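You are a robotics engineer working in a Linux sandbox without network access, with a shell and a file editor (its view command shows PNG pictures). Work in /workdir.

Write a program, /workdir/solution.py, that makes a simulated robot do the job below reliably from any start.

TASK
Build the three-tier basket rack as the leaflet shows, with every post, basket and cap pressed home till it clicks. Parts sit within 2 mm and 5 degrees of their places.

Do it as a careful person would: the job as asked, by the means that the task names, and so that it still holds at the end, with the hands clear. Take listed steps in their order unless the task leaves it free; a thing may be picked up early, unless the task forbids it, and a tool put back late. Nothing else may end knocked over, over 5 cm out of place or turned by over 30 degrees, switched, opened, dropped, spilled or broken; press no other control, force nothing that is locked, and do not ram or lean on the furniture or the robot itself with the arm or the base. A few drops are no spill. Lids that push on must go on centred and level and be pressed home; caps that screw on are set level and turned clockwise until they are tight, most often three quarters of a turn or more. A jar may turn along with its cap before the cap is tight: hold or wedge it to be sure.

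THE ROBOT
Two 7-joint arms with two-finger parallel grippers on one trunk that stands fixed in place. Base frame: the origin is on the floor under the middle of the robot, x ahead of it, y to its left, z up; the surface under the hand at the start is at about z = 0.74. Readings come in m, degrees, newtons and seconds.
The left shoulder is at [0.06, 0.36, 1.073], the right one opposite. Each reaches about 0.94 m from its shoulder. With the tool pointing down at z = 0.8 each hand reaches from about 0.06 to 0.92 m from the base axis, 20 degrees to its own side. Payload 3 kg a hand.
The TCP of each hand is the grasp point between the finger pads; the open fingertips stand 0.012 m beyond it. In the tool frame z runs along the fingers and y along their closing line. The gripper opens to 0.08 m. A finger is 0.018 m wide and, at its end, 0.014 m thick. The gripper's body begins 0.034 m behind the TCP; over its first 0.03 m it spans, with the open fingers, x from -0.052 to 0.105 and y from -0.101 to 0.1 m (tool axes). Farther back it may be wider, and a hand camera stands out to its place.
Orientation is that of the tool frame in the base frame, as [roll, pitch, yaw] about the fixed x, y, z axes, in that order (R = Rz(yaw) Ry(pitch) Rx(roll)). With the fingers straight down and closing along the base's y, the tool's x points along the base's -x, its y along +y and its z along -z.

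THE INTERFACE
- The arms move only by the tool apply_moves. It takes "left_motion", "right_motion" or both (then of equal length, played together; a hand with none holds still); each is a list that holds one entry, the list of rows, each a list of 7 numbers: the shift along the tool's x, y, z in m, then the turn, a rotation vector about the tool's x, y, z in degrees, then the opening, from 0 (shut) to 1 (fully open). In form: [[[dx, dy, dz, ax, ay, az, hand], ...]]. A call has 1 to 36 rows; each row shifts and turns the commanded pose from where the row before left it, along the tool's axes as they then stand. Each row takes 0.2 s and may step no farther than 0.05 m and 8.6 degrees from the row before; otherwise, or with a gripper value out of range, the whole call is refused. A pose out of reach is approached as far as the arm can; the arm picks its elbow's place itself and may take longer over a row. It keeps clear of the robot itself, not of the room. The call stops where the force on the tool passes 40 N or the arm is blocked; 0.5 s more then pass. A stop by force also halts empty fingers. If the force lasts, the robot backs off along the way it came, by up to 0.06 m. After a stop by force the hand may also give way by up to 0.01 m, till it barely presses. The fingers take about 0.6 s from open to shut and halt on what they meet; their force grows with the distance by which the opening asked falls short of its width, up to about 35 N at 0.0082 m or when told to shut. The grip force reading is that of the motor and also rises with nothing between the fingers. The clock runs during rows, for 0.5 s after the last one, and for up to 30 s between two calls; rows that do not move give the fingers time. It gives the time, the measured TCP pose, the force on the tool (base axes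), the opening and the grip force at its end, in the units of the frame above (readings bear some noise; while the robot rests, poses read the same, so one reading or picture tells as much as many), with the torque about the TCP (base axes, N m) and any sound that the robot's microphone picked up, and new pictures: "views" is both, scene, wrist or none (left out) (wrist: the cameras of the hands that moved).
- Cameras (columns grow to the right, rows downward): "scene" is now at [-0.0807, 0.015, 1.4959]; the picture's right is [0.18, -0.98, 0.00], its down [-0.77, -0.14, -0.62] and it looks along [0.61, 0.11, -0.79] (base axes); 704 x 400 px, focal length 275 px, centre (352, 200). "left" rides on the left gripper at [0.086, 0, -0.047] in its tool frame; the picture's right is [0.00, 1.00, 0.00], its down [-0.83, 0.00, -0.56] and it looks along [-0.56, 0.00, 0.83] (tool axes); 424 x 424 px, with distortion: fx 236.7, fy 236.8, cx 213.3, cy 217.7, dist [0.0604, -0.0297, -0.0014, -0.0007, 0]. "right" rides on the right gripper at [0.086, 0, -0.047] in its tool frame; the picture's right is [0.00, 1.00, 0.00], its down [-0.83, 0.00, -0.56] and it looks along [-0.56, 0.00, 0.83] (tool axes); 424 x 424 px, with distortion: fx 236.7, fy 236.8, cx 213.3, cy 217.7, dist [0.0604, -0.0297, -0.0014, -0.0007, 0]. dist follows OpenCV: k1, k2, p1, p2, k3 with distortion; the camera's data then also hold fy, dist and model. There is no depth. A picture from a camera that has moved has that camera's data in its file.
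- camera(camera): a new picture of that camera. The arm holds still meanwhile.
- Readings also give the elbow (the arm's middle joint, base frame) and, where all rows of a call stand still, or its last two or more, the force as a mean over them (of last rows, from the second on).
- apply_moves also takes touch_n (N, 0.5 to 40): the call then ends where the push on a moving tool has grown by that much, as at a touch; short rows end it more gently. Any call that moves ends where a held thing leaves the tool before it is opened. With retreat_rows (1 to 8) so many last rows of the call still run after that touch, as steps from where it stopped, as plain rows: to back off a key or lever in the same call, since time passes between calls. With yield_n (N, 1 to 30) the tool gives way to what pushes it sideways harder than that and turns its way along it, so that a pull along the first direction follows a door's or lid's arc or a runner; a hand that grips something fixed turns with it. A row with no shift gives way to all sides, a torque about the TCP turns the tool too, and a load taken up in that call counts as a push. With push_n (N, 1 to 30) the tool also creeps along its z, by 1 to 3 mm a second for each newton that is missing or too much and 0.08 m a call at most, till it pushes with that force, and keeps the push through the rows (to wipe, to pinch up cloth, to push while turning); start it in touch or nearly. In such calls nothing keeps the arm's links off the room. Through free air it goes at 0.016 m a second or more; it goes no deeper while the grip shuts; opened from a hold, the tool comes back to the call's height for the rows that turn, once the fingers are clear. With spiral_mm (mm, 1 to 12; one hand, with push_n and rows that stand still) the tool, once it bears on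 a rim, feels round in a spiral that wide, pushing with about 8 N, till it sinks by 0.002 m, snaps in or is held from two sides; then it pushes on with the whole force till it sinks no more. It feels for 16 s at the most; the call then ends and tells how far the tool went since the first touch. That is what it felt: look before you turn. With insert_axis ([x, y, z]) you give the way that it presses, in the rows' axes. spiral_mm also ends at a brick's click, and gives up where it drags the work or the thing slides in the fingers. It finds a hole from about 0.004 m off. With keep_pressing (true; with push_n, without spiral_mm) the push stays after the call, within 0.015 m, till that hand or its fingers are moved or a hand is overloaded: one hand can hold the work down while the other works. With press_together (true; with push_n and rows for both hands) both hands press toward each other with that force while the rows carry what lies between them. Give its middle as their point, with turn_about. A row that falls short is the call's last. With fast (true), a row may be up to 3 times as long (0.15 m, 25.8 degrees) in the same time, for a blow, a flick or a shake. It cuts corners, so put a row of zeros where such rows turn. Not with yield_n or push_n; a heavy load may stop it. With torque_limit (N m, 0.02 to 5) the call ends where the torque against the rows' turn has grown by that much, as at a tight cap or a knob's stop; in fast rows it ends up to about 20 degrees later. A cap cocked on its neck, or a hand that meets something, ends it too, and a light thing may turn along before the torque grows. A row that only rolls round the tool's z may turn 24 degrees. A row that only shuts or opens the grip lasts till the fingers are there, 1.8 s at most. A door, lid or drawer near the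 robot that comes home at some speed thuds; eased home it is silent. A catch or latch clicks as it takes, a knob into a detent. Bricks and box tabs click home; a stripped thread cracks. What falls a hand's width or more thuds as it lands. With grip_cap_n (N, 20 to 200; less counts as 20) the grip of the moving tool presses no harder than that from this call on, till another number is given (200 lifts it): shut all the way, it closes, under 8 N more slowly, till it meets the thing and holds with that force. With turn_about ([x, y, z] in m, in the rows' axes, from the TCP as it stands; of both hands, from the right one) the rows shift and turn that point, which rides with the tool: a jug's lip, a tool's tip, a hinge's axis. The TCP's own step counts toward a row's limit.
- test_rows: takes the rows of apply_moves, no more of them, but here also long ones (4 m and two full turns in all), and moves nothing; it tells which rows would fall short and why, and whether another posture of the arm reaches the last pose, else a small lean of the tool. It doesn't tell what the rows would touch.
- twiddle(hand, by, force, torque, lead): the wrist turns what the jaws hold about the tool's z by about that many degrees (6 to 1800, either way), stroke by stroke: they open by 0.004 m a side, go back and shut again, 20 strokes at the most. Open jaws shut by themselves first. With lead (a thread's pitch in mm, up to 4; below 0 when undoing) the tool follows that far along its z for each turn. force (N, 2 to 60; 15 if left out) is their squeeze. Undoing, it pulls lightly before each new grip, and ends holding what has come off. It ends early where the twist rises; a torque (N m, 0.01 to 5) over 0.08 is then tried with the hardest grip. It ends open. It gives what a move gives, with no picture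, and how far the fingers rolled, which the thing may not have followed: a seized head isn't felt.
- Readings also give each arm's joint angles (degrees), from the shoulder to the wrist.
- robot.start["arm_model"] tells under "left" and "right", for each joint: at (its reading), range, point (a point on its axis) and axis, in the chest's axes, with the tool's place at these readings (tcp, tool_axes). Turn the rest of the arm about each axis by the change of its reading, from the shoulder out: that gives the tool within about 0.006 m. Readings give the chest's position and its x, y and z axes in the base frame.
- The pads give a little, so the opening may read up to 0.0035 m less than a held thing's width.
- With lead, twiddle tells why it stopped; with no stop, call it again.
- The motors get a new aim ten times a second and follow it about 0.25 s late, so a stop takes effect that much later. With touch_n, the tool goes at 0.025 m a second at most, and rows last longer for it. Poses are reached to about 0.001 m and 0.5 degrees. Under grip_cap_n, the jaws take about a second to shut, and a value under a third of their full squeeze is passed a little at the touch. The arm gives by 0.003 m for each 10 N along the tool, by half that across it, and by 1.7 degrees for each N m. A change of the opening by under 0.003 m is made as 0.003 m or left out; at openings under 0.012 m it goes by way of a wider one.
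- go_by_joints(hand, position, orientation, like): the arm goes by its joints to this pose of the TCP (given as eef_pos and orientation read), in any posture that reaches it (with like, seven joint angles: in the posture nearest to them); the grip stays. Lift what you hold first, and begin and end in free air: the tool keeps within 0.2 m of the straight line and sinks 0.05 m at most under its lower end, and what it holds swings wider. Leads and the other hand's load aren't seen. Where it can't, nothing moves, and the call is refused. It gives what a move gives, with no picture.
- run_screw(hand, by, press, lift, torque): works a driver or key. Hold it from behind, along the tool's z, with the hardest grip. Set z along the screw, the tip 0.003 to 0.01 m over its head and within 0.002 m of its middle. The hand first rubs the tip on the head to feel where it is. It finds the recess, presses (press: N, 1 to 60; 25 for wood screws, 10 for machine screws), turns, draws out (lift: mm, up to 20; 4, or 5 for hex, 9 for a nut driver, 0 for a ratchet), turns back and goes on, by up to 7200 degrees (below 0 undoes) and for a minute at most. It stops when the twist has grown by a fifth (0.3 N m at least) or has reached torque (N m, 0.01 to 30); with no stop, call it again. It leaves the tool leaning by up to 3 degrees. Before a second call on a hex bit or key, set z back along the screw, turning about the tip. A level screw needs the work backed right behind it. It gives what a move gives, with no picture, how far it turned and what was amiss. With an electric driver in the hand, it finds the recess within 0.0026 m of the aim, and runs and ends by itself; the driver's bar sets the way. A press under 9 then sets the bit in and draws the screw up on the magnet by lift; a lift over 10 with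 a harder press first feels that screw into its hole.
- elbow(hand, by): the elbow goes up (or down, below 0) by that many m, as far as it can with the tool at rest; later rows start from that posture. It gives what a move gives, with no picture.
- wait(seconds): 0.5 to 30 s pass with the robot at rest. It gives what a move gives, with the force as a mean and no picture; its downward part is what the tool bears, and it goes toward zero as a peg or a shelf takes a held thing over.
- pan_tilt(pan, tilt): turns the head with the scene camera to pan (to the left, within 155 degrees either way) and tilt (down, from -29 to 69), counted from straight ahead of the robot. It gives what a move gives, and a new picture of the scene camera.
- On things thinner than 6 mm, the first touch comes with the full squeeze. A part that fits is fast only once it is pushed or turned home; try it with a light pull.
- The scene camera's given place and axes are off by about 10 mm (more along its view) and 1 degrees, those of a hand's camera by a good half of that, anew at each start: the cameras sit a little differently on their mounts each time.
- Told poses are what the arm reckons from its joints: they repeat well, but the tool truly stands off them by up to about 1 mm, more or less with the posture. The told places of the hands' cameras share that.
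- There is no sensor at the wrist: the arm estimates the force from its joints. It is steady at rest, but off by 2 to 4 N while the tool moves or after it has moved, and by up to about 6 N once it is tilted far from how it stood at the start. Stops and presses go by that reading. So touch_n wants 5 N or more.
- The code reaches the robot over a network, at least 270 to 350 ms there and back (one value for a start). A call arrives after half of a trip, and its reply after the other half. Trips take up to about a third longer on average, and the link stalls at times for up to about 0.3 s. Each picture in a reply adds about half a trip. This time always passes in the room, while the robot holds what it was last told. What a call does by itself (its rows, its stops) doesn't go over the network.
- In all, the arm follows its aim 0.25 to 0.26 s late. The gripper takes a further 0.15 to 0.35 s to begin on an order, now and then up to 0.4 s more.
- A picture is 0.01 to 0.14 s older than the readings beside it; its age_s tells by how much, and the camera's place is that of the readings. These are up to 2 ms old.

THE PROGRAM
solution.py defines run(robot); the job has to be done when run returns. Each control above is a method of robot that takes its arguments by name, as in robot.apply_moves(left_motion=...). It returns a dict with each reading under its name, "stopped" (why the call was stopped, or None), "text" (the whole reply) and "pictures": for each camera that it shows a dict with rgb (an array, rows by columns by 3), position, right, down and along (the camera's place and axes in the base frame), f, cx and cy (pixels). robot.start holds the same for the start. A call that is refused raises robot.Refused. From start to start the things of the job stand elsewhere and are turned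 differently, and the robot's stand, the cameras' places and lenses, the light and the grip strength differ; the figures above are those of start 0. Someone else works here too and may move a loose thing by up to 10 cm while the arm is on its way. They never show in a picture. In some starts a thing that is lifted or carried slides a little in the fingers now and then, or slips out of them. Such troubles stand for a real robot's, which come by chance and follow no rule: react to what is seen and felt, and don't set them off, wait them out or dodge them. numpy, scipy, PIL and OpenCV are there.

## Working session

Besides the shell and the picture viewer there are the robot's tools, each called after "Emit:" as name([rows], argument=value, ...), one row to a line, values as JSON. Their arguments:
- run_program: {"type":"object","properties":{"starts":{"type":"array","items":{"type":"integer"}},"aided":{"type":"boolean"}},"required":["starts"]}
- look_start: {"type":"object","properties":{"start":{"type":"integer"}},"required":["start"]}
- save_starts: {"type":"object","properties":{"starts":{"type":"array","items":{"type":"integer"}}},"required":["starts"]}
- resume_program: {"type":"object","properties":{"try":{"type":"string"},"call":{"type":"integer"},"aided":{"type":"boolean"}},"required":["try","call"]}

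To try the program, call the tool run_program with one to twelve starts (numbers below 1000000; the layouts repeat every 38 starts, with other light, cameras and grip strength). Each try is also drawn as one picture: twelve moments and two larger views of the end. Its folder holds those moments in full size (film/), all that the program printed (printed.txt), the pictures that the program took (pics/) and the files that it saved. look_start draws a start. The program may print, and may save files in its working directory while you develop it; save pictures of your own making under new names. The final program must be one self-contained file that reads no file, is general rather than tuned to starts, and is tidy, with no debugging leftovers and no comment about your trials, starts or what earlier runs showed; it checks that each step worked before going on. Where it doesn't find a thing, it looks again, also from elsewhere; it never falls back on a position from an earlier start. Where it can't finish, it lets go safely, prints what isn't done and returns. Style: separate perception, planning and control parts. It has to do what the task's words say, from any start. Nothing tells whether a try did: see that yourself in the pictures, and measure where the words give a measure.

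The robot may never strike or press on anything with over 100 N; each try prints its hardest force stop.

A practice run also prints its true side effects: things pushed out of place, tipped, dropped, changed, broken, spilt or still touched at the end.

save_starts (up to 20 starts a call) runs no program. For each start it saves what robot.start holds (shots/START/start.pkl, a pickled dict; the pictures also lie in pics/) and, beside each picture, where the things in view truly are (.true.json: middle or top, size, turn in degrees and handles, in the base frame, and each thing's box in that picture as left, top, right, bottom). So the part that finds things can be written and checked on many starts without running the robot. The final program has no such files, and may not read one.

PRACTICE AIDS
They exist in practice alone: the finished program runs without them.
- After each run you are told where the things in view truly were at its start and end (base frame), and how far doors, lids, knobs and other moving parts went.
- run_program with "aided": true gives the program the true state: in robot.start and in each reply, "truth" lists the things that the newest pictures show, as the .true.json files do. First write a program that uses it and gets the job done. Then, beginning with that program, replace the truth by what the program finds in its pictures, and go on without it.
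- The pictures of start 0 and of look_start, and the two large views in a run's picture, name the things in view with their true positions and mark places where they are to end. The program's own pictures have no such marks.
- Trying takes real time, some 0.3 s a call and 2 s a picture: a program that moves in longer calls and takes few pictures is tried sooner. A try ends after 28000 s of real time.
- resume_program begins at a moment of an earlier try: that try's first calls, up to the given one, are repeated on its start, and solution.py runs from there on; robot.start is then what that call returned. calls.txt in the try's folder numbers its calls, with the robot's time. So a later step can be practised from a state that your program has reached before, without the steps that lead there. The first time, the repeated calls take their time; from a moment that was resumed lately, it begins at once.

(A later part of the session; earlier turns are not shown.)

```bash
cd /workdir/dev; cat src/05_world.py src/13_survey.py
```

```text
def block(low, high, step=0.008):
    """Points that fill a box."""
    axes = [np.linspace(a, b, int(np.ceil((b - a) / step)) + 1) for a, b in zip(low, high)]
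    return np.stack(np.meshgrid(*axes), -1).reshape(-1, 3)


def basket_points():
    points = block((*-BASKET_HALF, 0), (*BASKET_HALF, SOCKET_HEIGHT))
    x, y, z = np.abs(points).T
    points[:, 2] = np.where(x < 0.06, np.minimum(z, RIM_HEIGHT), z)
    return points[(x > 0.1) | (y > 0.06) | (z == 0)]


COLOURS = ('blue', 'pink', 'yellow')
LEAFLET = ['blue'] + 4 * ['post'] + ['pink'] + 4 * ['post'] + ['yellow'] + 4 * ['cap'] + 2 * ['divider']
POINTS = {'post': rings([(POST_RADIUS, z) for z in np.linspace(0, POST_LENGTH, 12)], 6),
          'cap': rings(CAP_PROFILE, 8),
          'divider': block((-0.058, 0, 0), (0.058, 0, DIVIDER_HEIGHT)),
          **dict.fromkeys(COLOURS, basket_points())}
HOLDER_POINTS = np.vstack([rings([(0.011, 0.004), (0.011, 0.011)], 8) + post for post in BOARD_POSTS]
                          + [rings([(0.0105, 0.006)], 8) + ring for ring in BOARD_RINGS]
                          + [block((-0.005, -0.056, 0.004), (0.005, 0.056, 0.011))])


def footprint_distance(pose, points):
    """The level distance of points from a basket's outline."""
    beyond = np.abs(transform(inverse(pose), points)[..., :2]) - BASKET_HALF
    return np.linalg.norm(np.maximum(beyond, 0), axis=-1)


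def name_of(kind):
    return kind + ' basket' if kind in COLOURS else kind


@dataclass(eq=False)
class Part:
    """A post, cap or divider, or a basket, whose kind is its colour."""
    kind: str
    pose: np.ndarray
    inspected: bool = False                             # whether it was seen from close by

    @property
    def middle(self):
        return transform(self.pose, MIDDLES.get(self.kind, 0.02 * UP))

    def points(self):
        return transform(self.pose, POINTS[self.kind])

    def bodies(self):
        return [transform(self.pose, body) for body in BODIES.get(self.kind, [BASKET_HULL])]


def lies_in(basket, part):
    return part.kind not in COLOURS and footprint_distance(basket.pose, part.middle) == 0 \
        and part.middle[2] > basket.pose[2, 3] + 0.004


@dataclass
class World:
    """What is known about the table."""
    table: float = TABLE_GUESS
    front_edge: float = 0.0
    bare: np.ndarray = None                             # map of where bare wood was seen
    scenery: np.ndarray = None                          # points of things that are not ours
    boards: list = field(default_factory=list)
    loose: list = field(default_factory=list)
    spots: list = field(default_factory=list)           # pale things that await a closer look
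    doubted: list = field(default_factory=list)         # finds that a closer look did not bear out
    failed: list = field(default_factory=list)          # tool poses at which a grasp or a look did not work
    site: np.ndarray = None                             # where the rack is meant to stand
    rack: np.ndarray = None                             # pose of the rack's top basket; before that, its site
    tiers: int = 0
    unpressed: bool = False                             # that basket has not clicked yet
    filled: list = field(default_factory=list)          # that basket's sockets with a post or cap
    slotted: list = field(default_factory=list)         # its slots with a divider

    @property
    def middle(self):
        """The point midway between the places of the two dividers."""
        return np.mean([board[:3, 3] for board in self.boards], 0)

    @property
    def back_edge(self):
        """The x beyond which no parts are looked for."""
        return max(board[0, 3] for board in self.boards) + 0.34

    def within_bounds(self, point):
        """Whether a point lies where parts are looked for."""
        nearest_scenery = np.linalg.norm(self.scenery[:, :2] - point[:2], axis=1).min(initial=1.0)
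        return nearest_scenery > 0.03 and self.front_edge < point[0] < self.back_edge \
            and abs(point[1] - self.middle[1]) < 0.65

    def left_to_do(self):
        """The kinds of the parts that are not home yet, in the leaflet's order."""
        done = max(0, 5 * self.tiers - 4) + len(self.filled) + len(self.slotted) - self.unpressed
        return LEAFLET[done:]

    def next_kind(self):
        return next(iter(self.left_to_do()), None)

    def next_tier(self):
        return shifted(self.rack, TIER_PITCH * UP) if self.tiers else self.rack

    def floor_height(self):
        return self.table + FOOT_HEIGHT + (self.tiers - 1) * TIER_PITCH

    def add_tier(self, basket):
        self.tiers, self.filled = self.tiers + 1, []
        self.put(basket)

    def give_up_tier(self):
        """Counts a top basket that will not go home among the loose parts again."""
        self.tiers, self.filled, self.unpressed = self.tiers - 1, list(range(4)), False
        self.loose.append(Part(COLOURS[self.tiers], self.rack))
        self.rack = at_height(self.rack, self.floor_height())

    def parts(self, kind):
        return [part for part in self.loose if part.kind == kind]

    def missing(self):
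        """The kinds of small parts of which fewer are known than are still needed."""
        return [kind for kind in ('post', 'cap', 'divider') if len(self.parts(kind)) < self.left_to_do().count(kind)]

    def in_a_basket(self, part):
        return any(lies_in(basket, part) for basket in self.baskets())

    def known_at(self, point):
        """Whether a small part that is known already takes up this point."""
        return any(np.linalg.norm(part.points() - point, axis=1).min() < 0.012
                   for part in self.loose + self.rack_parts() if part.kind not in COLOURS)

    def board_depth(self, points):
        """How far inside a board's outline the points are; negative outside."""
        local = [transform(inverse(board), points)[..., :2] for board in self.boards]
        return np.max([np.minimum(xy - BOARD_LOW, BOARD_HIGH - xy).min(-1) for xy in local], 0)

    def baskets(self):
        """The baskets that are open to the top: the loose ones, and the rack's top one."""
        top = [Part(COLOURS[self.tiers - 1], self.rack)] if self.tiers else []
        return [part for part in self.loose if part.kind in COLOURS] + top

    def in_rack(self, part):
        return part.kind in COLOURS[:self.tiers]

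    def bulk(self, basket):
        """The points of a loose basket, or of the whole rack."""
        return np.vstack([part.points() for part in (self.rack_parts() if self.in_rack(basket) else [basket])])

    def with_shift(self, basket, shift):
        """The world as it would be with a loose basket, or the whole rack, shifted."""
        if self.in_rack(basket):
            return replace(self, rack=shifted(self.rack, shift))
        return replace(self, loose=[Part(part.kind, shifted(part.pose, shift)) if part.kind == basket.kind else part
                                    for part in self.loose])

    def take(self, part):
        self.loose = [other for other in self.loose if other is not part]

    def put(self, part):
        if self.in_rack(part):
            self.rack = level_frame((*part.pose[:2, 3], self.floor_height()), yaw_of(part.pose))
        else:
            self.loose.append(part)

    def ground(self, points, margin=0.0):
        """The height of the table, board or basket floor at the points; the margin widens the latter two."""
        height = self.table + BOARD_HEIGHT * (self.board_depth(points) > -margin)
        for basket in self.baskets():
            local = transform(inverse(basket.pose), points)
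            height = np.where((np.abs(local[..., :2]) < FLOOR_HALF + margin).all(-1),
                              points[..., 2] - local[..., 2] + FLOOR_HALF_THICKNESS, height)
        return height

    def surfaces_at(self, point, doubt):
        """The heights that the ground may have at a point, if that is doubtful by so much."""
        return {round(float(self.ground(point, margin)), 3) for margin in (doubt, -doubt)}

    def seat(self, kind, place):
        """The pose of a part that is home in a socket or slot of the top basket."""
        if kind == 'divider':
            return self.rack @ level_frame((place * SLOT_OFFSET, 0, FLOOR_HALF_THICKNESS), 90)
        return self.rack @ frame(SOCKETS[place] - SPIGOTS[kind] * UP)

    def open_places(self, kind):
        if kind == 'divider':
            return [slot for slot in (1, -1) if slot not in self.slotted]
        return [socket for socket in range(4) if socket not in self.filled]

    def rack_parts(self):
        parts = []
        for tier in range(self.tiers):
            below = (tier + 1 - self.tiers) * TIER_PITCH * UP
            parts.append(Part(COLOURS[tier], shifted(self.rack, below)))
            kind = 'cap' if tier == 2 else 'post'
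            sockets = self.filled if tier + 1 == self.tiers else range(4)
            parts += [Part(kind, shifted(self.seat(kind, socket), below)) for socket in sockets]
        return parts + [Part('divider', self.seat('divider', slot)) for slot in self.slotted]

    def obstacles(self, without=()):
        colours = [part.kind for part in without if part.kind in COLOURS]
        return np.vstack([part.points() for part in self.loose + self.rack_parts()
                          if part not in without and part.kind not in colours]
                         + [transform(board, HOLDER_POINTS) for board in self.boards]
                         + [spot + POINTS['cap'] for spot in self.spots] + [self.scenery])


# ======================================================================================
# Perception: the whole table
# ======================================================================================

MAP_LOW, MAP_HIGH, MAP_STEP = np.array([0.15, -0.78]), np.array([1.11, 0.84]), 0.003


def agreement(views, images, z, masks=None):
    """A map, at height z, of what the views' images agree on, and of how well it is seen."""
    grid = plane_grid(MAP_LOW, MAP_HIGH, MAP_STEP, z)
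    values, weights = [], []
    for view, image, mask in zip(views, images, masks or [view.clear for view in views]):
        pixels = view.project(grid)
        steepness = unit(view.position - grid)[..., 2]
        weights.append((sample_pixels(mask, pixels) > 0.99) * ramp(steepness, 0.45, 0.85))
        values.append(sample_pixels(image, pixels))
    values, weights = np.array(values), np.array(weights)
    total = weights.sum(0) + 1e-6
    mean = (values * weights).sum(0) / total
    spread = np.sqrt(((values - mean) ** 2 * weights).sum(0) / total)
    return (mean - 0.5 * spread).astype(np.float32), total.astype(np.float32)


def map_point(cell, z):
    return np.r_[MAP_LOW + np.asarray(cell) * MAP_STEP, z]


def map_values(image, points):
    cells = (np.asarray(points)[..., :2] - MAP_LOW) / MAP_STEP
    return sample_pixels(image.astype(np.float32), cells[..., ::-1])


def moved(image, shift):
    """A map moved by a shift in metres."""
    matrix = np.array([[1, 0, shift[1] / MAP_STEP], [0, 1, shift[0] / MAP_STEP]])
    return cv2.warpAffine(image.astype(np.float32), matrix, image.shape[::-1])


def narrow_features(view, image):
    """What is left of a grey mask without broad areas and without the fringe of blue things."""
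    cold = cv2.dilate((blur(view.warmth, 0.8) < -0.11).astype(np.uint8), np.ones((5, 5)))
    broad = cv2.morphologyEx(np.maximum(blur(view.grey, 1.0), cold), cv2.MORPH_OPEN,
                             cv2.getStructuringElement(cv2.MORPH_ELLIPSE, (27, 27)))
    return blur(np.maximum(image - cv2.dilate(broad, np.ones((3, 3))), 0) * (1 - cold), 1.2)


def find_lines(score, length, threshold):
    """Straight bars of a map that stand out from what is beside them: (score, cell, yaw)."""
    yaws, responses = np.arange(0, 180, 4), []
    ridge = blur(score, 0.7) - blur(score, 6)
    for yaw in np.radians(yaws):
        along = np.array([moved(ridge, (step * np.cos(yaw), step * np.sin(yaw)))
                          for step in np.linspace(-length / 2, length / 2, 9)])
        responses.append(along.mean(0) - 0.5 * along.std(0))
    best, turn = np.max(responses, 0), np.argmax(responses, 0)
    return [(best[tuple(cell)], cell, yaws[turn[tuple(cell)]])
            for cell in peaks(best, int(length / MAP_STEP), threshold)]


def pale_patches(view, z):
    """A mask of what is pale and about as broad as a small part, if it lies at the height z."""
    def opened(image, width):
        radius = int(np.clip(0.42 * width * view.focal[0] / (view.position[2] - z), 1, 50))
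        return cv2.morphologyEx(image, cv2.MORPH_OPEN, cv2.getStructuringElement(cv2.MORPH_ELLIPSE, (2 * radius + 1,) * 2))

    pale = opened(blur(view.pale, 0.6), 0.009)
    return pale - opened(pale, 0.075)


def convex_cover(mask, least_cells=400):
    """The convex hull of a mask's sizeable patches."""
    labels, _ = ndimage.label(ndimage.binary_opening(mask, np.ones((3, 3))))
    cells = np.argwhere((labels > 0) & (np.bincount(labels.ravel())[labels] > least_cells))
    cover = np.zeros(mask.shape, np.uint8)
    if len(cells):
        cv2.fillConvexPoly(cover, cv2.convexHull(cells[:, ::-1].astype(np.int32)), 1)
    return cover > 0


def masks_without(views, parts):
    bodies = [body for part in parts for body in part.bodies()]
    return [view.clear * (1 - cv2.dilate(view.silhouette(*bodies), np.ones((5, 5)))) for view in views]


def find_spots(views, world):
    """Where pale things lie that are not known parts, the surest first."""
    grid = plane_grid(MAP_LOW, MAP_HIGH, MAP_STEP, world.table)
    grid[..., 2] = world.ground(grid)
    middles = grid + 0.012 * UP
    known = [part for part in world.loose + world.rack_parts() if part.kind not in COLOURS]
    seen = np.array([(view.sample(mask, middles) > 0.99) & (unit(view.position - middles)[..., 2] > 0.55)
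                     for view, mask in zip(views, masks_without(views, known))])
    votes = -np.sort(-(seen * [view.sample(pale_patches(view, world.table), middles) for view in views]), axis=0)
    better_half = np.maximum((seen.sum(0) + 1) // 2, 2)
    score = blur(np.take_along_axis(votes.cumsum(0), better_half[None] - 1, 0)[0] / better_half, 1.0)
    log('   spots', [round(float(score[tuple(c)]), 2) for c in peaks(score, 11, 0.3) if world.within_bounds(grid[tuple(c)])])  #DBG
    return [spot for spot in grid[tuple(peaks(score, 11, 0.42).T)] if world.within_bounds(spot)]


class Survey:
    """What pictures from high above show on the table."""

    def __init__(self, views, table):
        self.views, self.table = views, table
        self.masks = [view.clear for view in views]
        self.wood, _ = agreement(views, [view.wood for view in views], table)
        self.on_table = blur((self.wood > 0.4).astype(np.float32), 0.015 / MAP_STEP) > 0.3
        self.grey = [narrow_features(view, view.grey) for view in views]
        self.pale = [narrow_features(view, view.pale) for view in views]

    def layer(self, images, z):
        score, seen = agreement(self.views, images, z, self.masks)
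        return score * ramp(seen, 0.3, 1.5) * self.on_table

    def set_aside(self, parts):
        """Leaves known parts out of the searches that follow."""
        self.masks = masks_without(self.views, parts)

    def post_map(self):
        base = self.table + BOARD_HEIGHT
        layers = [self.layer(self.grey, base + height) for height in (0.025, 0.045, 0.065, 0.084)]
        above = self.layer(self.grey, base + 0.125)
        return (np.mean(layers, 0) + np.min(layers, 0)) / 2 - 0.5 * np.maximum(above, 0)

    def boards(self):
        """The two boards, each known by its row of posts and the divider in front of it."""
        posts = blur(self.post_map(), 1.0)
        plates = blur(self.layer(self.grey, self.table + BOARD_HEIGHT + 0.03), 1.0)
        marks = [(posts, point) for point in BOARD_POSTS] + \
                [(plates * 0.3, (0, y, 0)) for y in np.linspace(-0.045, 0.045, 5)]
        yaws = np.arange(-30, 31, 1.5)
        scores = np.array([sum(moved(image, -transform(level_frame((0, 0, 0), yaw), point))
                               for image, point in marks) for yaw in yaws])
        return [level_frame(map_point(cell, self.table + BOARD_HEIGHT), yaws[scores[:, cell[0], cell[1]].argmax()])
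                for cell in peaks(scores.max(0), int(0.6 / MAP_STEP), 1.2)[:2]]

    def standing_posts(self):
        score = self.post_map()
        fits = [best_shift(self.views, 'post', frame(map_point(cell, self.table + BOARD_HEIGHT)), 0.004, 0.002, 0.025)
                for cell in peaks(score, 17, 0.25)]
        log('   posts', [round(float(fit[0]), 2) for fit in fits])  #DBG
        return [pose for quality, pose in fits if quality > 0.46]

    def standing_dividers(self):
        score = self.layer(self.pale, self.table + BOARD_HEIGHT + DIVIDER_SHOULDER - 0.005)
        return [level_frame(map_point(cell, self.table), yaw) for _, cell, yaw in find_lines(score, 0.1, 0.1)]

    def front_edge(self, y):
        """The x at which the table begins, around this y."""
        column = int((y - MAP_LOW[1]) / MAP_STEP)
        woody = np.median(self.wood[:, max(column - 50, 0):column + 50], axis=1) > 0.6
        return MAP_LOW[0] + MAP_STEP * np.argmax(ndimage.binary_opening(woody, np.ones(8)))

    def scenery(self, nearest_x, baskets):
        """Points on the sides of the big things at the back: the white leaflet and the blue tub."""
        masks = masks_without(self.views, baskets)
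        at_the_back = plane_grid(MAP_LOW, MAP_HIGH, MAP_STEP)[..., 0] > nearest_x
        white, _ = agreement(self.views, [view.pale for view in self.views], self.table, masks)
        leaflet = ndimage.binary_opening(blur(white, 2) > 0.5, np.ones((9, 9)))
        blue = [view.coloured('blue').astype(np.float32) for view in self.views]
        foot, rim = (convex_cover((agreement(self.views, blue, z, masks)[0] > 0.4) & at_the_back)
                     for z in (self.table, self.table + TUB_HEIGHT))
        tub = rim & ndimage.binary_dilation(foot, iterations=5)
        return np.vstack([self.sides(leaflet & at_the_back, LEAFLET_HEIGHT), self.sides(tub, TUB_HEIGHT)])

    def sides(self, region, height):
        border = np.argwhere(region & ~ndimage.binary_erosion(region)) * MAP_STEP + MAP_LOW
        border = border[np.unique(np.round(border / 0.012), axis=0, return_index=True)[1]]
        return np.vstack([np.column_stack([border, np.full(len(border), z)])
                          for z in self.table + np.arange(height, 0, -0.025)])


def rough_basket(views, colour, table):
    found = [item for view in views for item in basket_outlines(view, colour, table + FOOT_HEIGHT)]
    return max(found, key=lambda item: item[0])[1] if found else None


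def read_table(views, world):
    """Renews all that the world knows about the things beside the rack."""
    if world.tiers:
        top = rough_basket(views, COLOURS[world.tiers - 1], world.floor_height() - FOOT_HEIGHT)
        if top is not None and not is_near(turned_like(top, world.rack), world.rack, 0.018, 6):
            world.rack = turned_like(top, world.rack)
    survey = Survey(views, world.table)
    survey.set_aside(world.rack_parts())
    baskets = [Part(colour, rough_basket(views, colour, world.table)) for colour in COLOURS[world.tiers:]]
    world.loose = [basket for basket in baskets if basket.pose is not None]
    if not world.boards:
        world.boards = survey.boards()
        if len(world.boards) < 2:
            world.boards = []
            return
        world.front_edge = survey.front_edge(world.middle[1])
        world.scenery = survey.scenery(world.middle[0] + 0.19, world.loose)
        grid = plane_grid(MAP_LOW, MAP_HIGH, MAP_STEP, world.table)
        world.bare = np.any([survey.wood > 0.5] + [footprint_distance(basket.pose, grid) < 0.04
                                                   for basket in world.loose], 0)

    def standing(kind, poses):
        parts = [Part(kind, at_height(pose, world.ground(pose[:3, 3]))) for pose in poses]
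        doubted = np.array([part.middle for part in world.doubted if part.kind == kind]).reshape(-1, 3)
        return [part for part in parts if world.within_bounds(part.middle)
                and np.linalg.norm(doubted - part.middle, axis=1).min(initial=1.0) > 0.015
                ][:world.left_to_do().count(kind)]

    world.loose += standing('post', survey.standing_posts()) + standing('divider', survey.standing_dividers())
    world.spots = find_spots(views, world)


def refine_baskets(world, views, spot):
    """Makes the poses of the loose baskets near a spot exact, as far as the views show them."""
    for basket, view in itertools.product(world.loose, views):
        if basket.kind in COLOURS and not basket.inspected and footprint_distance(basket.pose, spot) < 0.1:
            sighting = sight_basket(view, basket.kind, basket.pose)
            if sighting and is_near(sighting.pose, basket.pose, 0.025, 10):
                log('   refined', basket.kind, fmt(basket.pose), fmt(sighting.pose))  #DBG
                basket.pose, basket.inspected = sighting.pose, True


def sight_spot(world, views, spot):
    """The part that views from close by show at a spot, or None."""
    fits = [(*(fit_cap(views, spot, world.surfaces_at) if kind == 'cap' else
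               fit_fallen(views, kind, spot, world.surfaces_at(spot, 0.02))), kind) for kind in world.missing()]
    quality, pose, kind = max(fits, key=lambda fit: fit[0])
    part = Part(kind, pose, inspected=True)
    return part if quality > (0.72 if kind == 'cap' else 0.95) and not world.known_at(part.middle) else None


def sight_loose(part, view):
    """The exact pose of a loose part from a view close to it, or None."""
    if part.kind in COLOURS:
        close = view.tool[2, 3] < part.pose[2, 3] + 0.06
        sighting = search_basket(view, part.kind, part.pose, faith=CLOSE_FAITH * close)
        return sighting and sighting.pose
    if part.kind == 'post' and tilt_of(part.pose) < 2.5:
        return sight_post([view], part.pose)
    if part.kind == 'divider' and tilt_of(part.pose) < 15:
        return follow_divider(view, part.pose) if part.inspected else sight_divider([view], part.pose)
    return follow(view, part.kind, part.pose)


def sight_rack(world, view, faith=8):
    """The pose of the rack's top basket as the view shows it, or None."""
    guess = at_height(world.rack, world.floor_height())
    sighting = search_basket(view, COLOURS[world.tiers - 1], guess, True, faith)
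    highest = 0.01 + SPIGOTS['post'] * world.unpressed
    return sighting.pose if sighting and -0.01 < sighting.pose[2, 3] - guess[2, 3] < highest else None


def at_known_height(view, pose, z):
    """A pose that was seen in the view, moved along the view's axis, where it is least sure."""
    along = view.camera[:3, 2]
    return shifted(pose, along * (z - pose[2, 3]) / along[2])


def sight_load(view, load):
    """The pose of a held part in the tool frame, or None."""
    if load.kind in COLOURS:
        sighting = sight_basket(view, load.kind, view.tool @ load.pose, faith=CLOSE_FAITH)
        return sighting and inverse(view.tool) @ sighting.pose
    return sight_held(view, load.kind, load.pose)
```

```bash
cd /workdir/dev; sed -n 258,305p src/22_plans.py; cat src/20_reach.py src/21_room.py src/30_arm.py
```

```text
def plan_rack_return(world):
    """A shift that brings a badly placed rack to where it can be finished, or None."""
    if not world.tiers or well_placed(world, world.rack):
        return None
    top = world.baskets()[-1]
    grasp = plan_shift(world, top, [shift for shift in free_shifts(world, top) if well_placed(world, shifted(world.rack, shift), 0.015)])
    return grasp and (top, grasp.shift)


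def plan_fitting(world, arm, kind, held, place):
    """The tool pose at which a held part is home, with the camera over the basket: (cost, pose)."""
    seat = world.seat(kind, place)
    inward = -20 * np.sign(seat[1, 3] - world.rack[1, 3])
    choices = []
    for turn in (0, 180) if kind == 'divider' else np.arange(0, 360, 10):
        tool = seat @ level_frame((0, 0, 0), turn) @ inverse(held)
        reach = min(reach_margin(arm, tool), reach_margin(arm, shifted(tool, 0.04 * UP)))
        cost = abs(wrap(tool_angles(tool)[0] - inward)) / 90 + 1 - ramp(reach, 0, 0.03)
        choices.append((cost if reach > 0 else np.inf, tool))
    return min(choices, key=lambda choice: choice[0])


def best_place(world, arm, kind, held):
    """The open socket or slot that this arm should fill next, and its cost: own side first."""
    choices = [(np.inf, None)]
    for place in world.open_places(kind):
        x, y = world.seat(kind, place)[:2, 3] - world.rack[:2, 3]
        cost = plan_fitting(world, arm, kind, held, place)[0]
        own_side = y * SIDES[arm] > 0
        choices.append((0.1 * cost - x if own_side else cost + 5 + x, place))
    return min(choices, key=lambda choice: choice[0])


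def facing_view(divider):
    """An arm, and its tool pose for a look at the face of a standing divider."""
    arm = max(SIDES, key=lambda arm: SIDES[arm] * divider.middle[1])
    return arm, tool_pose(divider.pose[:3, 3] + 0.125 * UP, wrap(yaw_of(divider.pose) + 90, 180))


def plan_inspection(world, spot):
    """An arm and two tool poses from which it sees a spot unhidden, or None."""
    target = spot + MIDDLES['cap']
    points = world.obstacles()
    points = points[np.abs(points - target).max(1) < 0.45]
    screens = cKDTree(points[points[:, 2] > spot[2] + 0.027])
    least_height = 0.11 if 'post' in world.missing() else 0.09
# ======================================================================================
# Planning
# ======================================================================================

SHORTEST_STRETCH, LONGEST_STRETCH = 0.185, 0.705
EASY_STRETCH = 0.23             # nearer to the shoulder than this, the elbow has to swing aside
WORK_WIDTH = 0.55               # the hands stay this near the middle between the boards
HOVER = 0.07                    # how far short of a grasp the last look is taken
PEEK_HEIGHT = 0.05              # at this height over its home a basket's floor clears the posts
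PEEK_SHIFT = 0.155              # and this far to the side, all of it does
CARRY_HEIGHT = 0.065            # the least height of a carried part over the table
CLIMB = 0.06                    # the most that a route rises in each of its steps
MOST_ACROSS = 0.23              # how far past the middle an arm may work
CAP_ROOM = 0.09                 # a cap nearer than this to the rack is hard to pick up
SHIFT_HEIGHT = 0.035            # how high a basket is lifted to be moved out of the way
SHIFT_COST = 8
FAR_AWAY = np.array([5.0, 0, 0])
SETTING_LEANS = (-26, 49)       # how far the tool can lean with its fingers at the table
CAP_SLACK = 19                  # a cap that is let go at this tilt still rights itself

# Where the tool's point is put: below a post's top, and above the other parts' own frames.
POST_GRIP, CAP_GRIP, STEM_GRIP, DIVIDER_GRIP, RIM_GRIP = 0.012, 0.0235, 0.004, 0.040, 0.0425
WIDTHS = {'post': 0.0162, 'cap': 0.0205, 'stem': 0.0132, 'divider': 0.0015, 'rim': 0.014}
STANDARD_HOLDS = {kind: inverse(tool_pose(height * UP)) for kind, height in
                  (('post', POST_LENGTH - POST_GRIP), ('cap', CAP_GRIP), ('divider', DIVIDER_GRIP))}


def wrist_middle(arm, pose):
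    """The tool yaw at which the wrist's last joint is in the middle of its range."""
    x, y = pose[:2, 3] - SHOULDERS[arm][:2]
    return np.degrees(np.arctan2(y, x)) - 45 * SIDES[arm]


def wrist_angles(arm, pose):
    """Yaw, lean and roll, with the yaw counted the way round that the wrist can turn."""
    angles = tool_angles(pose)
    middle = wrist_middle(arm, pose) if np.hypot(*angles[1:]) < 60 else 0.0
    angles[0] = middle + wrap(angles[0] - middle)
    return angles


def stretch(arm, pose):
    """The distance from the shoulder to the wrist."""
    along = pose[:3, 2]
    wrist = pose[:3, 3] - 0.207 * along - SHOULDERS[arm]
    return np.linalg.norm(wrist - 0.088 * unit(wrist - along * (wrist @ along)))


def elbow_swing(arm, pose, elbow):
    """How far the elbow stands outward of the upright plane through shoulder and wrist."""
    wrist = transform(pose, (0, 0, -0.207)) - SHOULDERS[arm]
    return SIDES[arm] * unit(np.cross(UP, wrist)) @ (elbow - SHOULDERS[arm])


def reach_margin(arm, pose):
    """How much farther the arm could go at this pose; negative where it cannot get there."""
    distance = stretch(arm, pose)
    spare_turn = 150 - abs(wrap(tool_angles(pose)[0] - wrist_middle(arm, pose)))
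    from_other_arm = np.hypot(*(pose[:2, 3] - 0.207 * pose[:2, 2] - SHOULDERS[arm][:2] * [1, -1])) - 0.26
    return min(LONGEST_STRETCH - distance, distance - SHORTEST_STRETCH, spare_turn * 0.003, from_other_arm)


def within_reach(arm, pose, *reached):
    """The pose, moved level toward or away from the shoulder as far as the arm demands.

    The arm is taken to manage whatever stretch it has at the poses in `reached`.
    """
    known = [stretch(arm, other) for other in reached]
    shortest, longest = min([EASY_STRETCH, *known]) - 0.002, max([LONGEST_STRETCH, *known]) + 0.002
    for _ in range(4):
        distance = stretch(arm, pose)
        excess = distance - np.clip(distance, shortest, longest)
        pose = shifted(pose, excess * unit((SHOULDERS[arm] - pose[:3, 3]) * [1, 1, 0]))
    return pose


def hand_boxes(opening):
    """The hand as boxes in the tool frame, (low, high); the two finger ends come first."""
    half = opening / 2
    return np.array([((-0.009, half, -0.012), (0.009, half + 0.014, FINGERTIP)),
                     ((-0.009, -half - 0.014, -0.012), (0.009, -half, FINGERTIP)),
                     ((-0.011, half + 0.004, -0.034), (0.011, half + 0.026, -0.014)),
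                     ((-0.011, -half - 0.026, -0.034), (0.011, -half - 0.004, -0.014)),
                     ((-0.035, -0.102, -0.11), (0.035, 0.102, -0.034)),
                     ((-0.052, -0.05, -0.11), (0.105, 0.05, -0.034)),
                     ((-0.06, -0.06, -0.26), (0.06, 0.06, -0.11))])


def box_distance(boxes, tool, points, ample=0.03):
    """The least distance between the points and boxes that ride on the tool; negative inside."""
    local = tool[:3, :3].T @ (points - tool[:3, 3]).T
    low, high = boxes.transpose(1, 2, 0)[..., None]
    local = local[:, ((local > low.min(1) - ample) & (local < high.max(1) + ample)).all(0)]
    beyond = np.maximum(low - local[:, None], local[:, None] - high)
    distance = np.sqrt((np.maximum(beyond, 0) ** 2).sum(0)) + np.minimum(beyond.max(0), 0)
    return distance.min(initial=ample)


def clearance(arm, tool, opening, points, load=None):
    """The room left around the hand, its load and the forearm."""
    boxes = hand_boxes(opening)
    if load is not None:
        boxes = np.vstack([boxes, [[load.points().min(0), load.points().max(0)]]])
    wrist = transform(tool, (0, 0, -0.207))
    toward_elbow = unit(unit(SHOULDERS[arm] - wrist) + 0.2 * UP)
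    forearm = wrist + np.outer((0.088, 0.17, 0.25), toward_elbow)
    high = points[points[:, 2] > wrist[2] - 0.12]
    return min(box_distance(boxes, tool, points),
               np.linalg.norm(high[:, None] - forearm, axis=2).min(initial=1.0) - 0.07)


def height_over_ground(world, tool, boxes):
    corners = transform(tool, np.vstack([box(low, high) for low, high in boxes]))
    return (corners[:, 2] - world.ground(corners, 0.003)).min()


def pose_cost(world, arm, tool, opening, points, least_room=0.003):
    """How cramped and strained the arm is at a pose; infinite where it cannot be."""
    reach = reach_margin(arm, tool)
    aside = transform(tool, [(0, 0, 0), (0, 0, -0.2)])[:, 1] - world.middle[1]
    if reach < 0 or np.abs(aside).max() > WORK_WIDTH \
            or height_over_ground(world, tool, hand_boxes(opening)[2:]) < 0.003:
        return np.inf
    room = clearance(arm, tool, opening, points)
    if room < least_room:
        return np.inf
    across = max(0.0, -SIDES[arm] * aside[0])
    folded = stretch(arm, shifted(tool, 0.03 * UP)) < EASY_STRETCH
    return (2 * (1 - ramp(room, 0, 0.02)) ** 2 + 2 * (room < 0.003) + 1 - ramp(reach, 0, 0.05) + 16 * folded
            + 3 * across + (np.inf if across > MOST_ACROSS else 10 * max(0.0, across - 0.15)))


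def tool_path(arm, start, goal, step=0.042, turn=7.5, pivot=(0, 0, 0)):
    """Evenly spaced poses up to the goal, along which the pivot goes straight."""
    ends = [wrist_angles(arm, pose) for pose in (start, goal)]
    points = [transform(pose, pivot) for pose in (start, goal)]
    sweep = np.linalg.norm(ends[1] - ends[0])
    length = np.linalg.norm(points[1] - points[0]) + np.radians(sweep) * np.linalg.norm(pivot)
    count = max(1, int(np.ceil(length / step)), int(np.ceil(sweep / turn)))
    poses = [tool_pose(points[0] + u * (points[1] - points[0]), *(ends[0] + u * (ends[1] - ends[0])))
             @ frame(-np.asarray(pivot)) for u in np.arange(1, count + 1) / count]
    return [within_reach(arm, pose, start, goal) for pose in poses]


def plan_route(world, arm, start, goal, opening, load, pivot):
    """Waypoints that pass over everything on the way. A load is carried no higher than need be."""
    points = world.obstacles() if world.boards else np.zeros((0, 3))
    track = [start, *tool_path(arm, start, goal, 0.04, 7.5, pivot)]

    def raised(pose, z):
        return within_reach(arm, at_height(pose, z), pose, start, goal)

    def free_height(pose):
        z = world.table + CARRY_HEIGHT + load.points()[:, 2].max() if load else \
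            max(pose[2, 3], world.table + (0.135 if world.boards else 0.22))
        while z < world.table + 0.42 and clearance(arm, raised(pose, z), opening, points, load) < 0.025:
            z += 0.015
        return z

    heights = ndimage.maximum_filter([free_height(pose) for pose in track], 3)
    heights[[0, -1]] = np.maximum(heights[[0, -1]], (start[2, 3], goal[2, 3]))
    steps = np.arange(len(track))
    heights = (heights - CLIMB * np.abs(steps[:, None] - steps)).max(1)
    waypoints = [start, *map(raised, track, heights), goal]
    return [pose for before, pose in zip(waypoints, waypoints[1:])
            if not np.allclose(before, pose, atol=1e-5)] or [goal]


# ======================================================================================
# Control: one arm
# ======================================================================================

class Trouble(Exception):
    """A step did not work out as planned."""


class Missing(Trouble):
    """A thing is not where it was thought to be, so the table has to be looked at again."""


class Arm:
    """Turns target poses into rows, and keeps track of the pose that was last commanded."""

    MAX_ROWS = 36

    def __init__(self, robot, name):
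        self.robot, self.name, self.side = robot, name, SIDES[name]
        self.mount = np.zeros(6)                        # how the hand camera sits off its told place
        self.gains = None                               # and its white balance
        self.load = None                                # the held part, posed in the tool frame
        self.held_gap = 0.0
        self.taken_at = None                            # the tool's pose when it picked that part up
        self.clicks = 0
        self.read(robot.start)
        self.aim = self.pose.copy()
        self.opening = min(self.gap, FULL_GAP)

    def read(self, reply):
        self.pose = frame(reply[self.name + '_eef_pos'])
        angles = reply[self.name + '_orientation']
        self.pose[:3, :3] = Rotation.from_euler('xyz', angles, degrees=True).as_matrix()
        self.gap = reply[self.name + '_finger_gap']
        self.joints, self.elbow = reply[self.name + '_joint angles'], reply[self.name + '_elbow']
        self.stopped = reply['stopped']
        self.clicks += 'snap' in str(reply.get('heard'))
        global CLOCK; CLOCK = reply['clock']  #DBG
        self.force = reply[self.name + '_ft_force']  #DBG
        if reply.get('heard'): log('   heard', reply['heard'])  #DBG
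        if self.stopped and 'as much as was asked' not in self.stopped: log('   STOP', self.stopped, fmt(self.pose), self.gap)  #DBG
        extra = [l for l in reply['text'].split('\n') if l and not l.startswith(('clock', 'left', 'right', 'chest', 'head', 'stopped', 'heard', 'truth'))]  #DBG
        if extra and reply['clock'] > 0: log('   TEXT', str(extra)[:300])  #DBG

    def look(self):
        return View(self.robot.camera(camera=self.name)['pictures'][self.name], self)

    def rows(self, poses):
        moves = [inverse(before) @ after for before, after in zip([self.aim, *poses], poses)]
        return np.array([[*move[:3, 3], *Rotation.from_matrix(move[:3, :3]).as_rotvec(degrees=True), self.opening / FULL_GAP]
                         for move in moves])

    def would_fall_short(self, poses):
        verdict = self.robot.test_rows(**{self.name + '_motion': [self.rows(poses).tolist()]})
        if 'would fall short' in verdict['text']: log('   SHORT', verdict['text'][:200], fmt(poses[0]))  #DBG
        return 'would fall short' in verdict['text']

    def send(self, poses, **options):
        """Plays one row for each pose. False if the robot stopped it."""
        for part in np.array_split(self.rows(poses), -(-len(poses) // self.MAX_ROWS)):
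            self.read(self.robot.apply_moves(**{self.name + '_motion': [part.tolist()]}, **options))
            if self.stopped:
                break
        self.aim = (self.pose if self.stopped else poses[-1]).copy()
        if self.load and self.gap < self.held_gap - min(0.008, 0.6 * self.held_gap):
            kind, self.load = self.load.kind, None
            raise Missing(f'the {name_of(kind)} slipped out of the fingers')
        return not self.stopped

    def move(self, *goals, step=0.042, pivot=(0, 0, 0)):
        """Goes through the goals in free air; a long way is gone in stages, with an eye on the elbow."""
        poses = [pose for start, goal in zip([self.aim, *goals], goals)
                 for pose in tool_path(self.name, start, goal, step, pivot=pivot)]
        far = len(poses) > 8 or difference(self.aim, poses[-1])[0] > 0.075
        while poses:
            stages = -(-len(poses) // (3 if self.awkward() else 11)) if far else 1
            count = -(-len(poses) // stages)
            count = 1 if far and self.would_fall_short(poses[:count]) else count
            stage, poses = poses[:count], poses[count:]
            arrived = self.send(stage + stage[-1:])
            if far:
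                self.raise_elbow()
            if not arrived:
                raise Missing(f'the {self.name} arm met something on its way')
            distance, angle = difference(self.aim, self.pose)
            if distance > 0.002 or angle > 1: log('   off', len(poses), round(distance * 1e3, 1), round(angle, 1), fmt(self.aim), self.joints)  #DBG
            if distance > 0.001 or angle > 0.6:
                self.aim = self.pose.copy()
                poses = poses and tool_path(self.name, self.aim, poses[0], step, pivot=pivot) + poses[1:]
            if distance > (0.025 if poses else 0.008) or angle > (12 if poses else 4):
                raise Trouble(f'the {self.name} arm fell short of its goal')

    def twist(self):
        """How far the upper arm is turned about itself."""
        return abs(self.joints[2])

    def awkward(self):
        """Whether the arm is in a posture from which the elbow may swing out fast."""
        return self.twist() > 45 or elbow_swing(self.name, self.pose, self.elbow) > 0.055

    def raise_elbow(self):
        """Brings back an elbow that has swung aside, where it could meet the wall."""
        for _ in range(3):
            swing = elbow_swing(self.name, self.pose, self.elbow)
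            if -0.12 < swing < 0.05 or stretch(self.name, self.pose) < 0.26:
                return
            self.read(self.robot.elbow(hand=self.name, by=0.2))
            log('   elbow', self.name, round(swing, 2), '->', round(elbow_swing(self.name, self.pose, self.elbow), 2), np.round(self.joints[:3]))  #DBG
            if abs(elbow_swing(self.name, self.pose, self.elbow) - swing) < 0.01:
                return

    def untwist(self):
        """Takes up the easy posture again if the upper arm has turned over."""
        if self.twist() > 70:
            log('   untwist', self.name, self.joints)  #DBG
            angles = Rotation.from_matrix(self.aim[:3, :3]).as_euler('xyz', degrees=True)
            with contextlib.suppress(self.robot.Refused):
                self.read(self.robot.go_by_joints(hand=self.name, position=self.aim[:3, 3].tolist(),
                                                  orientation=angles.tolist(), like=easy_joints(self.name, self.aim)))
            self.aim = self.pose.copy()

    def approach(self, goal, pivot=(0, 0, 0)):
        """Comes down onto the goal, making up on the way for what the arm trails its aim by."""
        self.move(shifted(goal, 0.008 * UP), step=0.02, pivot=pivot)
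        self.aim = self.pose.copy()
        self.move(goal, step=0.004, pivot=pivot)

    def feel(self, goal, force, step=0.0015):
        """Goes straight to the goal until the push has grown by the force. True at such a touch."""
        start = self.aim
        if self.send(tool_path(self.name, start, goal, step), touch_n=force):
            return False
        way = unit(goal[:3, 3] - start[:3, 3])
        self.aim = shifted(start, way * (way @ (self.pose[:3, 3] - start[:3, 3])))
        return True

    def push_down(self, depth, force, step=0.0015):
        return self.feel(shifted(self.aim, -depth * UP), force, step)

    def press_till_click(self, depth, forces):
        """Pushes down with one force after the other. True once a click was heard."""
        clicks = self.clicks
        for force in forces:
            if self.clicks == clicks:
                self.push_down(depth, force, step=0.002)
                log('   press', force, fmt(self.pose), self.gap)  #DBG
        return self.clicks > clicks

    def rise(self, height, step=0.02):
        self.move(shifted(self.aim, height * UP), step=step)

    def circle(self, radius, sink=0.001):
        """Rubs lightly round a widening spiral, so that a held part can drop into its seat."""
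        centre = shifted(self.aim, -sink * UP)
        self.send([shifted(centre, radius * min(1, 1.2 * u) * np.array([np.cos(a), np.sin(a), 0]))
                   for u, a in zip(np.linspace(0, 1, 31), np.linspace(0, 6 * np.pi, 31))] + [centre])

    def rock_down(self, z, force):
        """Lowers a held plate to the height z, turning it to and fro so that it finds its way."""
        start, rows = self.aim, np.arange(max(6, int((self.aim[2, 3] - z) / 0.0005)))[::-1]
        if not self.send([at_height(start, z + 0.0005 * row) @ frame(rotvec=np.radians(2) * np.sin(row * np.pi / 3) * UP)
                          for row in rows], touch_n=force):
            self.send([at_height(start, self.aim[2, 3])])

    def wait(self, seconds):
        self.read(self.robot.wait(seconds=seconds))

    def set_opening(self, opening):
        self.opening = opening
        self.send([self.aim] * 3)

    def grip(self, part, width):
        """Shuts the fingers on a part of this width. True if they hold it."""
        self.set_opening(0.0)
        log('   grip', part.kind, self.gap, self.force)  #DBG
        if not max(width - 0.005, 0.0003) < self.gap < width + 0.004:
            return False
        self.load, self.held_gap = Part(part.kind, inverse(self.pose) @ part.pose), self.gap
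        self.taken_at = self.pose.copy()
        return True

    def release(self):
        """Opens the fingers, and returns the part that they held."""
        part, self.load = Part(self.load.kind, self.pose @ self.load.pose), None
        self.set_opening(self.held_gap + 0.018)
        return part
```

```bash
cd /workdir/dev; cat dry.py; cat inject.py; cat digest.py
```

```text
"""Kinematic dry run of planning + control on the true layouts."""
from data import *
import re, sol, io, contextlib, traceback
from multiprocessing import Pool
class Fake:
    class Refused(Exception): pass
    def __init__(s):
        s.p={'left':tool_pose((.5,.265,1.04)),'right':tool_pose((.61,-.185,1.02))}; s.g={'left':.08,'right':.08}; s.t=0; s.w={'left':0,'right':0}
        s.start=s.rep(); s.hook=None
    def rep(s):
        r={'stopped':None,'clock':s.t,'text':'','pictures':{}}
        for n in s.p:
            r[n+'_eef_pos']=s.p[n][:3,3].copy(); r[n+'_orientation']=Rotation.from_matrix(s.p[n][:3,:3]).as_euler('xyz',degrees=True); r[n+'_finger_gap']=max(s.g[n],s.w[n]); r[n+'_ft_force']=[0,0,0]; r[n+'_joint angles']=[0]*7; r[n+'_elbow']=SHOULDERS[n]+.3*UP
        return r
    def test_rows(s,**k): return {'text':''}
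    def apply_moves(s,left_motion=None,right_motion=None,**k):
        n='left' if left_motion else 'right'; rows=(left_motion or right_motion)[0]; assert 1<=len(rows)<=36
        for r in rows:
            assert np.linalg.norm(r[:3])<=.05 and np.linalg.norm(r[3:6])<=8.6 and 0<=r[6]<=1,r
            s.p[n]=s.p[n]@frame(r[:3],np.radians(r[3:6])); s.g[n]=r[6]*.08; s.t+=.2; s.hook(n,k)
        s.t+=.9
        return s.rep()
class NoView:
    def past(s,l): return s
def true_world(s,rng):
    w=World(); T=truth(s); divs=[t for t in T if 'divider' in t['name']]
    w.boards=[level_frame((*t['centre'][:2],.749),wrap(t['yaw']+90,180)) for t in divs]
    mid=np.mean([b[:3,3] for b in w.boards],0); w.front_edge=mid[0]-.10
    w.scenery=block((mid[0]+.405,mid[1]-.15,.74),(mid[0]+.43,mid[1]+.2,1.0),.025)
    g=plane_grid(MAP_LOW,MAP_HIGH,MAP_STEP); w.bare=(g[...,0]>w.front_edge)&(g[...,1]<mid[1]+.5)&((g[...,0]<mid[0]+.2)|(g[...,1]<mid[1]+.42))&(g[...,0]<mid[0]+.38)
    for t in T:
        n=t['name']; c=np.array(t['centre'])
        if 'divider' in n: w.loose.append(Part('divider',level_frame((*c[:2],.749),t['yaw'])))
        elif 'basket' in n: k=n.split()[-2]; w.loose.append(Part(k,level_frame((*c[:2],.751),t['yaw'])))
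        elif 'post' in n: w.loose.append(Part('post',frame((*c[:2],.749))))
        elif 'cap' in n:
            a=rng.uniform(0,6.28); tl=np.radians(t['tilt']); w.loose.append(Part('cap',centred('cap',c,np.array([np.sin(tl)*np.cos(a),np.sin(tl)*np.sin(a),np.cos(tl)]))))
    while len(w.parts('cap'))<4:
        p=np.array([mid[0]+rng.uniform(-.08,.05),mid[1]+rng.uniform(-.45,0),0]); p[2]=w.ground(p)
        if np.linalg.norm(w.obstacles()[:,:2]-p[:2],axis=1).min()>.035: w.loose.append(Part('cap',frame(p)))
    return w
RIM=lambda L:sum(abs(float(x))<6 for x in re.findall(r'pick (?:blue|pink|yellow).*\n.*?(-?[0-9]+)\. *\]',L))
def one(s):
    os.makedirs(f'/tmp/dry/{s}',exist_ok=True); os.chdir(f'/tmp/dry/{s}'); open('log.txt','w')
    R=Fake(); B=Builder(R); B.world=true_world(s,np.random.default_rng(s)); B.surveyed=True; worst={'room':(1,''),'reach':(1,''),'arms':(1,'')}; cur=[None]
    def hook(n,k):
        a=B.arms[n]; p=R.p[n]; where=f'{n} t={R.t:.0f} {B.world.next_kind()}'
        worst['reach']=min(worst['reach'],(round(float(reach_margin(n,p)),3),where))
        if p[2,3]<1.08 and 'touch_n' not in k:
            near=[q for q in B.world.loose if np.linalg.norm(q.middle-p[:3,3])<.03 or (q.kind in('post','divider') and np.linalg.norm(q.middle-p[:3,3])<.05) or (q.kind in COLOURS and footprint_distance(q.pose,p[:3,3])<.001)]
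            pts=B.world.obstacles(near); worst['room']=min(worst['room'],(round(float(box_distance(hand_boxes(.03)[2:],p,pts)),3),where))
        o=R.p['left' if n=='right' else 'right']; worst['arms']=min(worst['arms'],(round(box_distance(hand_boxes(.03)[2:],p,transform(o,np.vstack([block(*b,.03) for b in hand_boxes(.03)[2:]]))),3),where))
    R.hook=hook
    for a in B.arms.values():
        a.look=lambda:NoView()
        def pd(depth,force,step=0,a=a):
            if force==TOUCH: a.feel(shifted(a.aim,-.022*UP),6)
            elif force==10: a.feel(shifted(a.aim,-.020*UP),6)
            else: a.clicks+=1
        a.push_down=pd
        def grip(part,width,a=a): R.w[a.name]=width; return Arm.grip(a,part,width)
        a.grip=grip
        def rel(a=a):
            p=Arm.release(a); R.w[a.name]=0
            if p.kind=='cap' and tilt_of(p.pose)<35: p.pose=frame((*p.middle[:2],B.world.ground(p.middle)))
            return p
        a.release=rel
    def locate(part,views): part.inspected=True
    B.locate=locate; B.take_stock=lambda:setattr(B,"surveyed",True); B.locate_rack=lambda v,as_seen=False:True; B.between_ribs=lambda a,s:True; B.feel_for_socket=lambda a,h,m:Builder.feel_for_socket(B,a,h,m)+.005; B.locate_load=lambda a,v:None
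    def survey(): B.surveyed=True
    B.survey=survey
    f=io.StringIO(); t=time.time()
    with contextlib.redirect_stdout(f):
        try: B.build(); B.finish()
        except Exception: print(traceback.format_exc()[-700:])
    L=open('log.txt').read()
    return f"{s} left {len(B.world.left_to_do())} sim {R.t:.0f} aside {L.count('put aside')} ho {L.count('hand over')} rim {RIM(L)} {' | '.join('%s %.3f %s'%(k,*v) for k,v in worst.items() if v[0]<(.029 if k=='arms' else .007))} {sorted(set(f.getvalue().splitlines()))[:3] if 'File' not in f.getvalue() else f.getvalue()}"
if __name__=='__main__':
    for r in Pool(2).imap(one,[int(a) for a in sys.argv[1:]] or range(38)): print(r,flush=True)
HAZARD, DROP_MOST, STOP_AT = {'blue': .03, 'pink': .06, 'yellow': .06, 'post': .006}, {'blue': 1, 'pink': 2, 'yellow': 2, 'post': 2}, 'cap'
class Dropper:
    """Practice only: lets a carried part go at a random row of a free move."""
    def __init__(s, robot): s.robot = robot; s.arm = None; s.n = collections.Counter(); s.rng = np.random.default_rng(int(robot.start['pictures']['left']['rgb'].sum()) % 100000)
    def __getattr__(s, k): return getattr(s.robot, k)
    def apply_moves(s, **k):
        key = next(x for x in k if x.endswith('_motion')); rows = k[key][0]; load = s.arm and s.arm.load
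        if not load or s.n[load.kind] >= DROP_MOST.get(load.kind, 0): return s.robot.apply_moves(**k)
        hits = [i for i, r in enumerate(rows) if np.linalg.norm(r[:3]) + np.linalg.norm(r[3:6]) / 200 > .015 and s.rng.random() < HAZARD[load.kind]]
        if not hits: return s.robot.apply_moves(**k)
        at = max(0, hits[0] - 2); rows = rows[:at + 4]; s.n[load.kind] += 1
        for r in rows[at:]: r[6] = s.arm.held_gap / .08 + (.2 if load.kind in COLOURS else .1)
        s.robot.apply_moves(**{key: [rows]}); s.robot.apply_moves(**{key: [[[0] * 6 + rows[-1][6:]] * 4]}); r = s.robot.apply_moves(**{key: [[[0] * 7] * 3]})
        log('INJECT', load.kind, np.round(r[key[:-7] + '_eef_pos'], 3)); r['stopped'] = 'injected drop'; return r
_move, _run, _step = Arm.move, run, Builder.next_step
def move(self, *a, **k):
    self.robot.arm = self
    try: _move(self, *a, **k)
    finally: self.robot.arm = None
def step(self):
    if STOP_AT and self.world.next_kind() == STOP_AT: raise self.arms['left'].robot.Refused('stop')
    _step(self)
Arm.move, Builder.next_step = move, step
def run(robot): _run(Dropper(robot))
import sys,glob,re
for d in sorted(x for p in sys.argv[1:] for x in glob.glob(f'/workdir/runs/{p}*')):
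    T=[l[14:].strip().rstrip('.') for l in open(d+'/printed.txt') if l.startswith('Trying')]; out=[]; k=0; on=False
    for l in open(d+'/log.txt'):
        t=l[:5].strip(); s=l[6:].strip()
        if s.startswith('INJECT'): out.append(f"\n {t} DROP{re.sub(' +',' ',s[7:])}"); on=True
        elif 'held thing left' in s: out.append(f'\n {t} REAL'); on=True
        elif s=='TROUBLE':
            if 'slipped' not in T[k] or not on: out.append(f'!{t}:'+T[k].replace('the ','')[:28]); on=True
            k+=1
        elif not on: continue
        elif s.startswith('spot ') and ('None' in s or 'cap' not in s or abs(float(s.split('|')[1].split()[0]))+abs(float(s.split('|')[1].split()[1]))>20): out.append('-' if 'None' in s else s.split("'")[1]+'@'+','.join(str(round(float(x))) for x in s.split("'")[3][1:].split()[:3]))
        elif s.startswith('grasp'): out.append('g:'+s.split()[1][0]+s.split()[2][0])
        elif s.startswith('put aside'): out.append('aside')
        elif s.startswith('hand over'): out.append('HO')
        elif s.startswith(('shift','roll')): out.append(s.split()[0].upper())
        elif 'snap' in s: out.append('SNAP'); on=False
    s=' '.join(out); s=re.sub(r'((?:g:\w\w aside ){2})(?:g:\w\w aside )+',r'\1... ',s); print(d.split('/')[-1],'\n'.join(x[:230] for x in s.split('\n')))
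```

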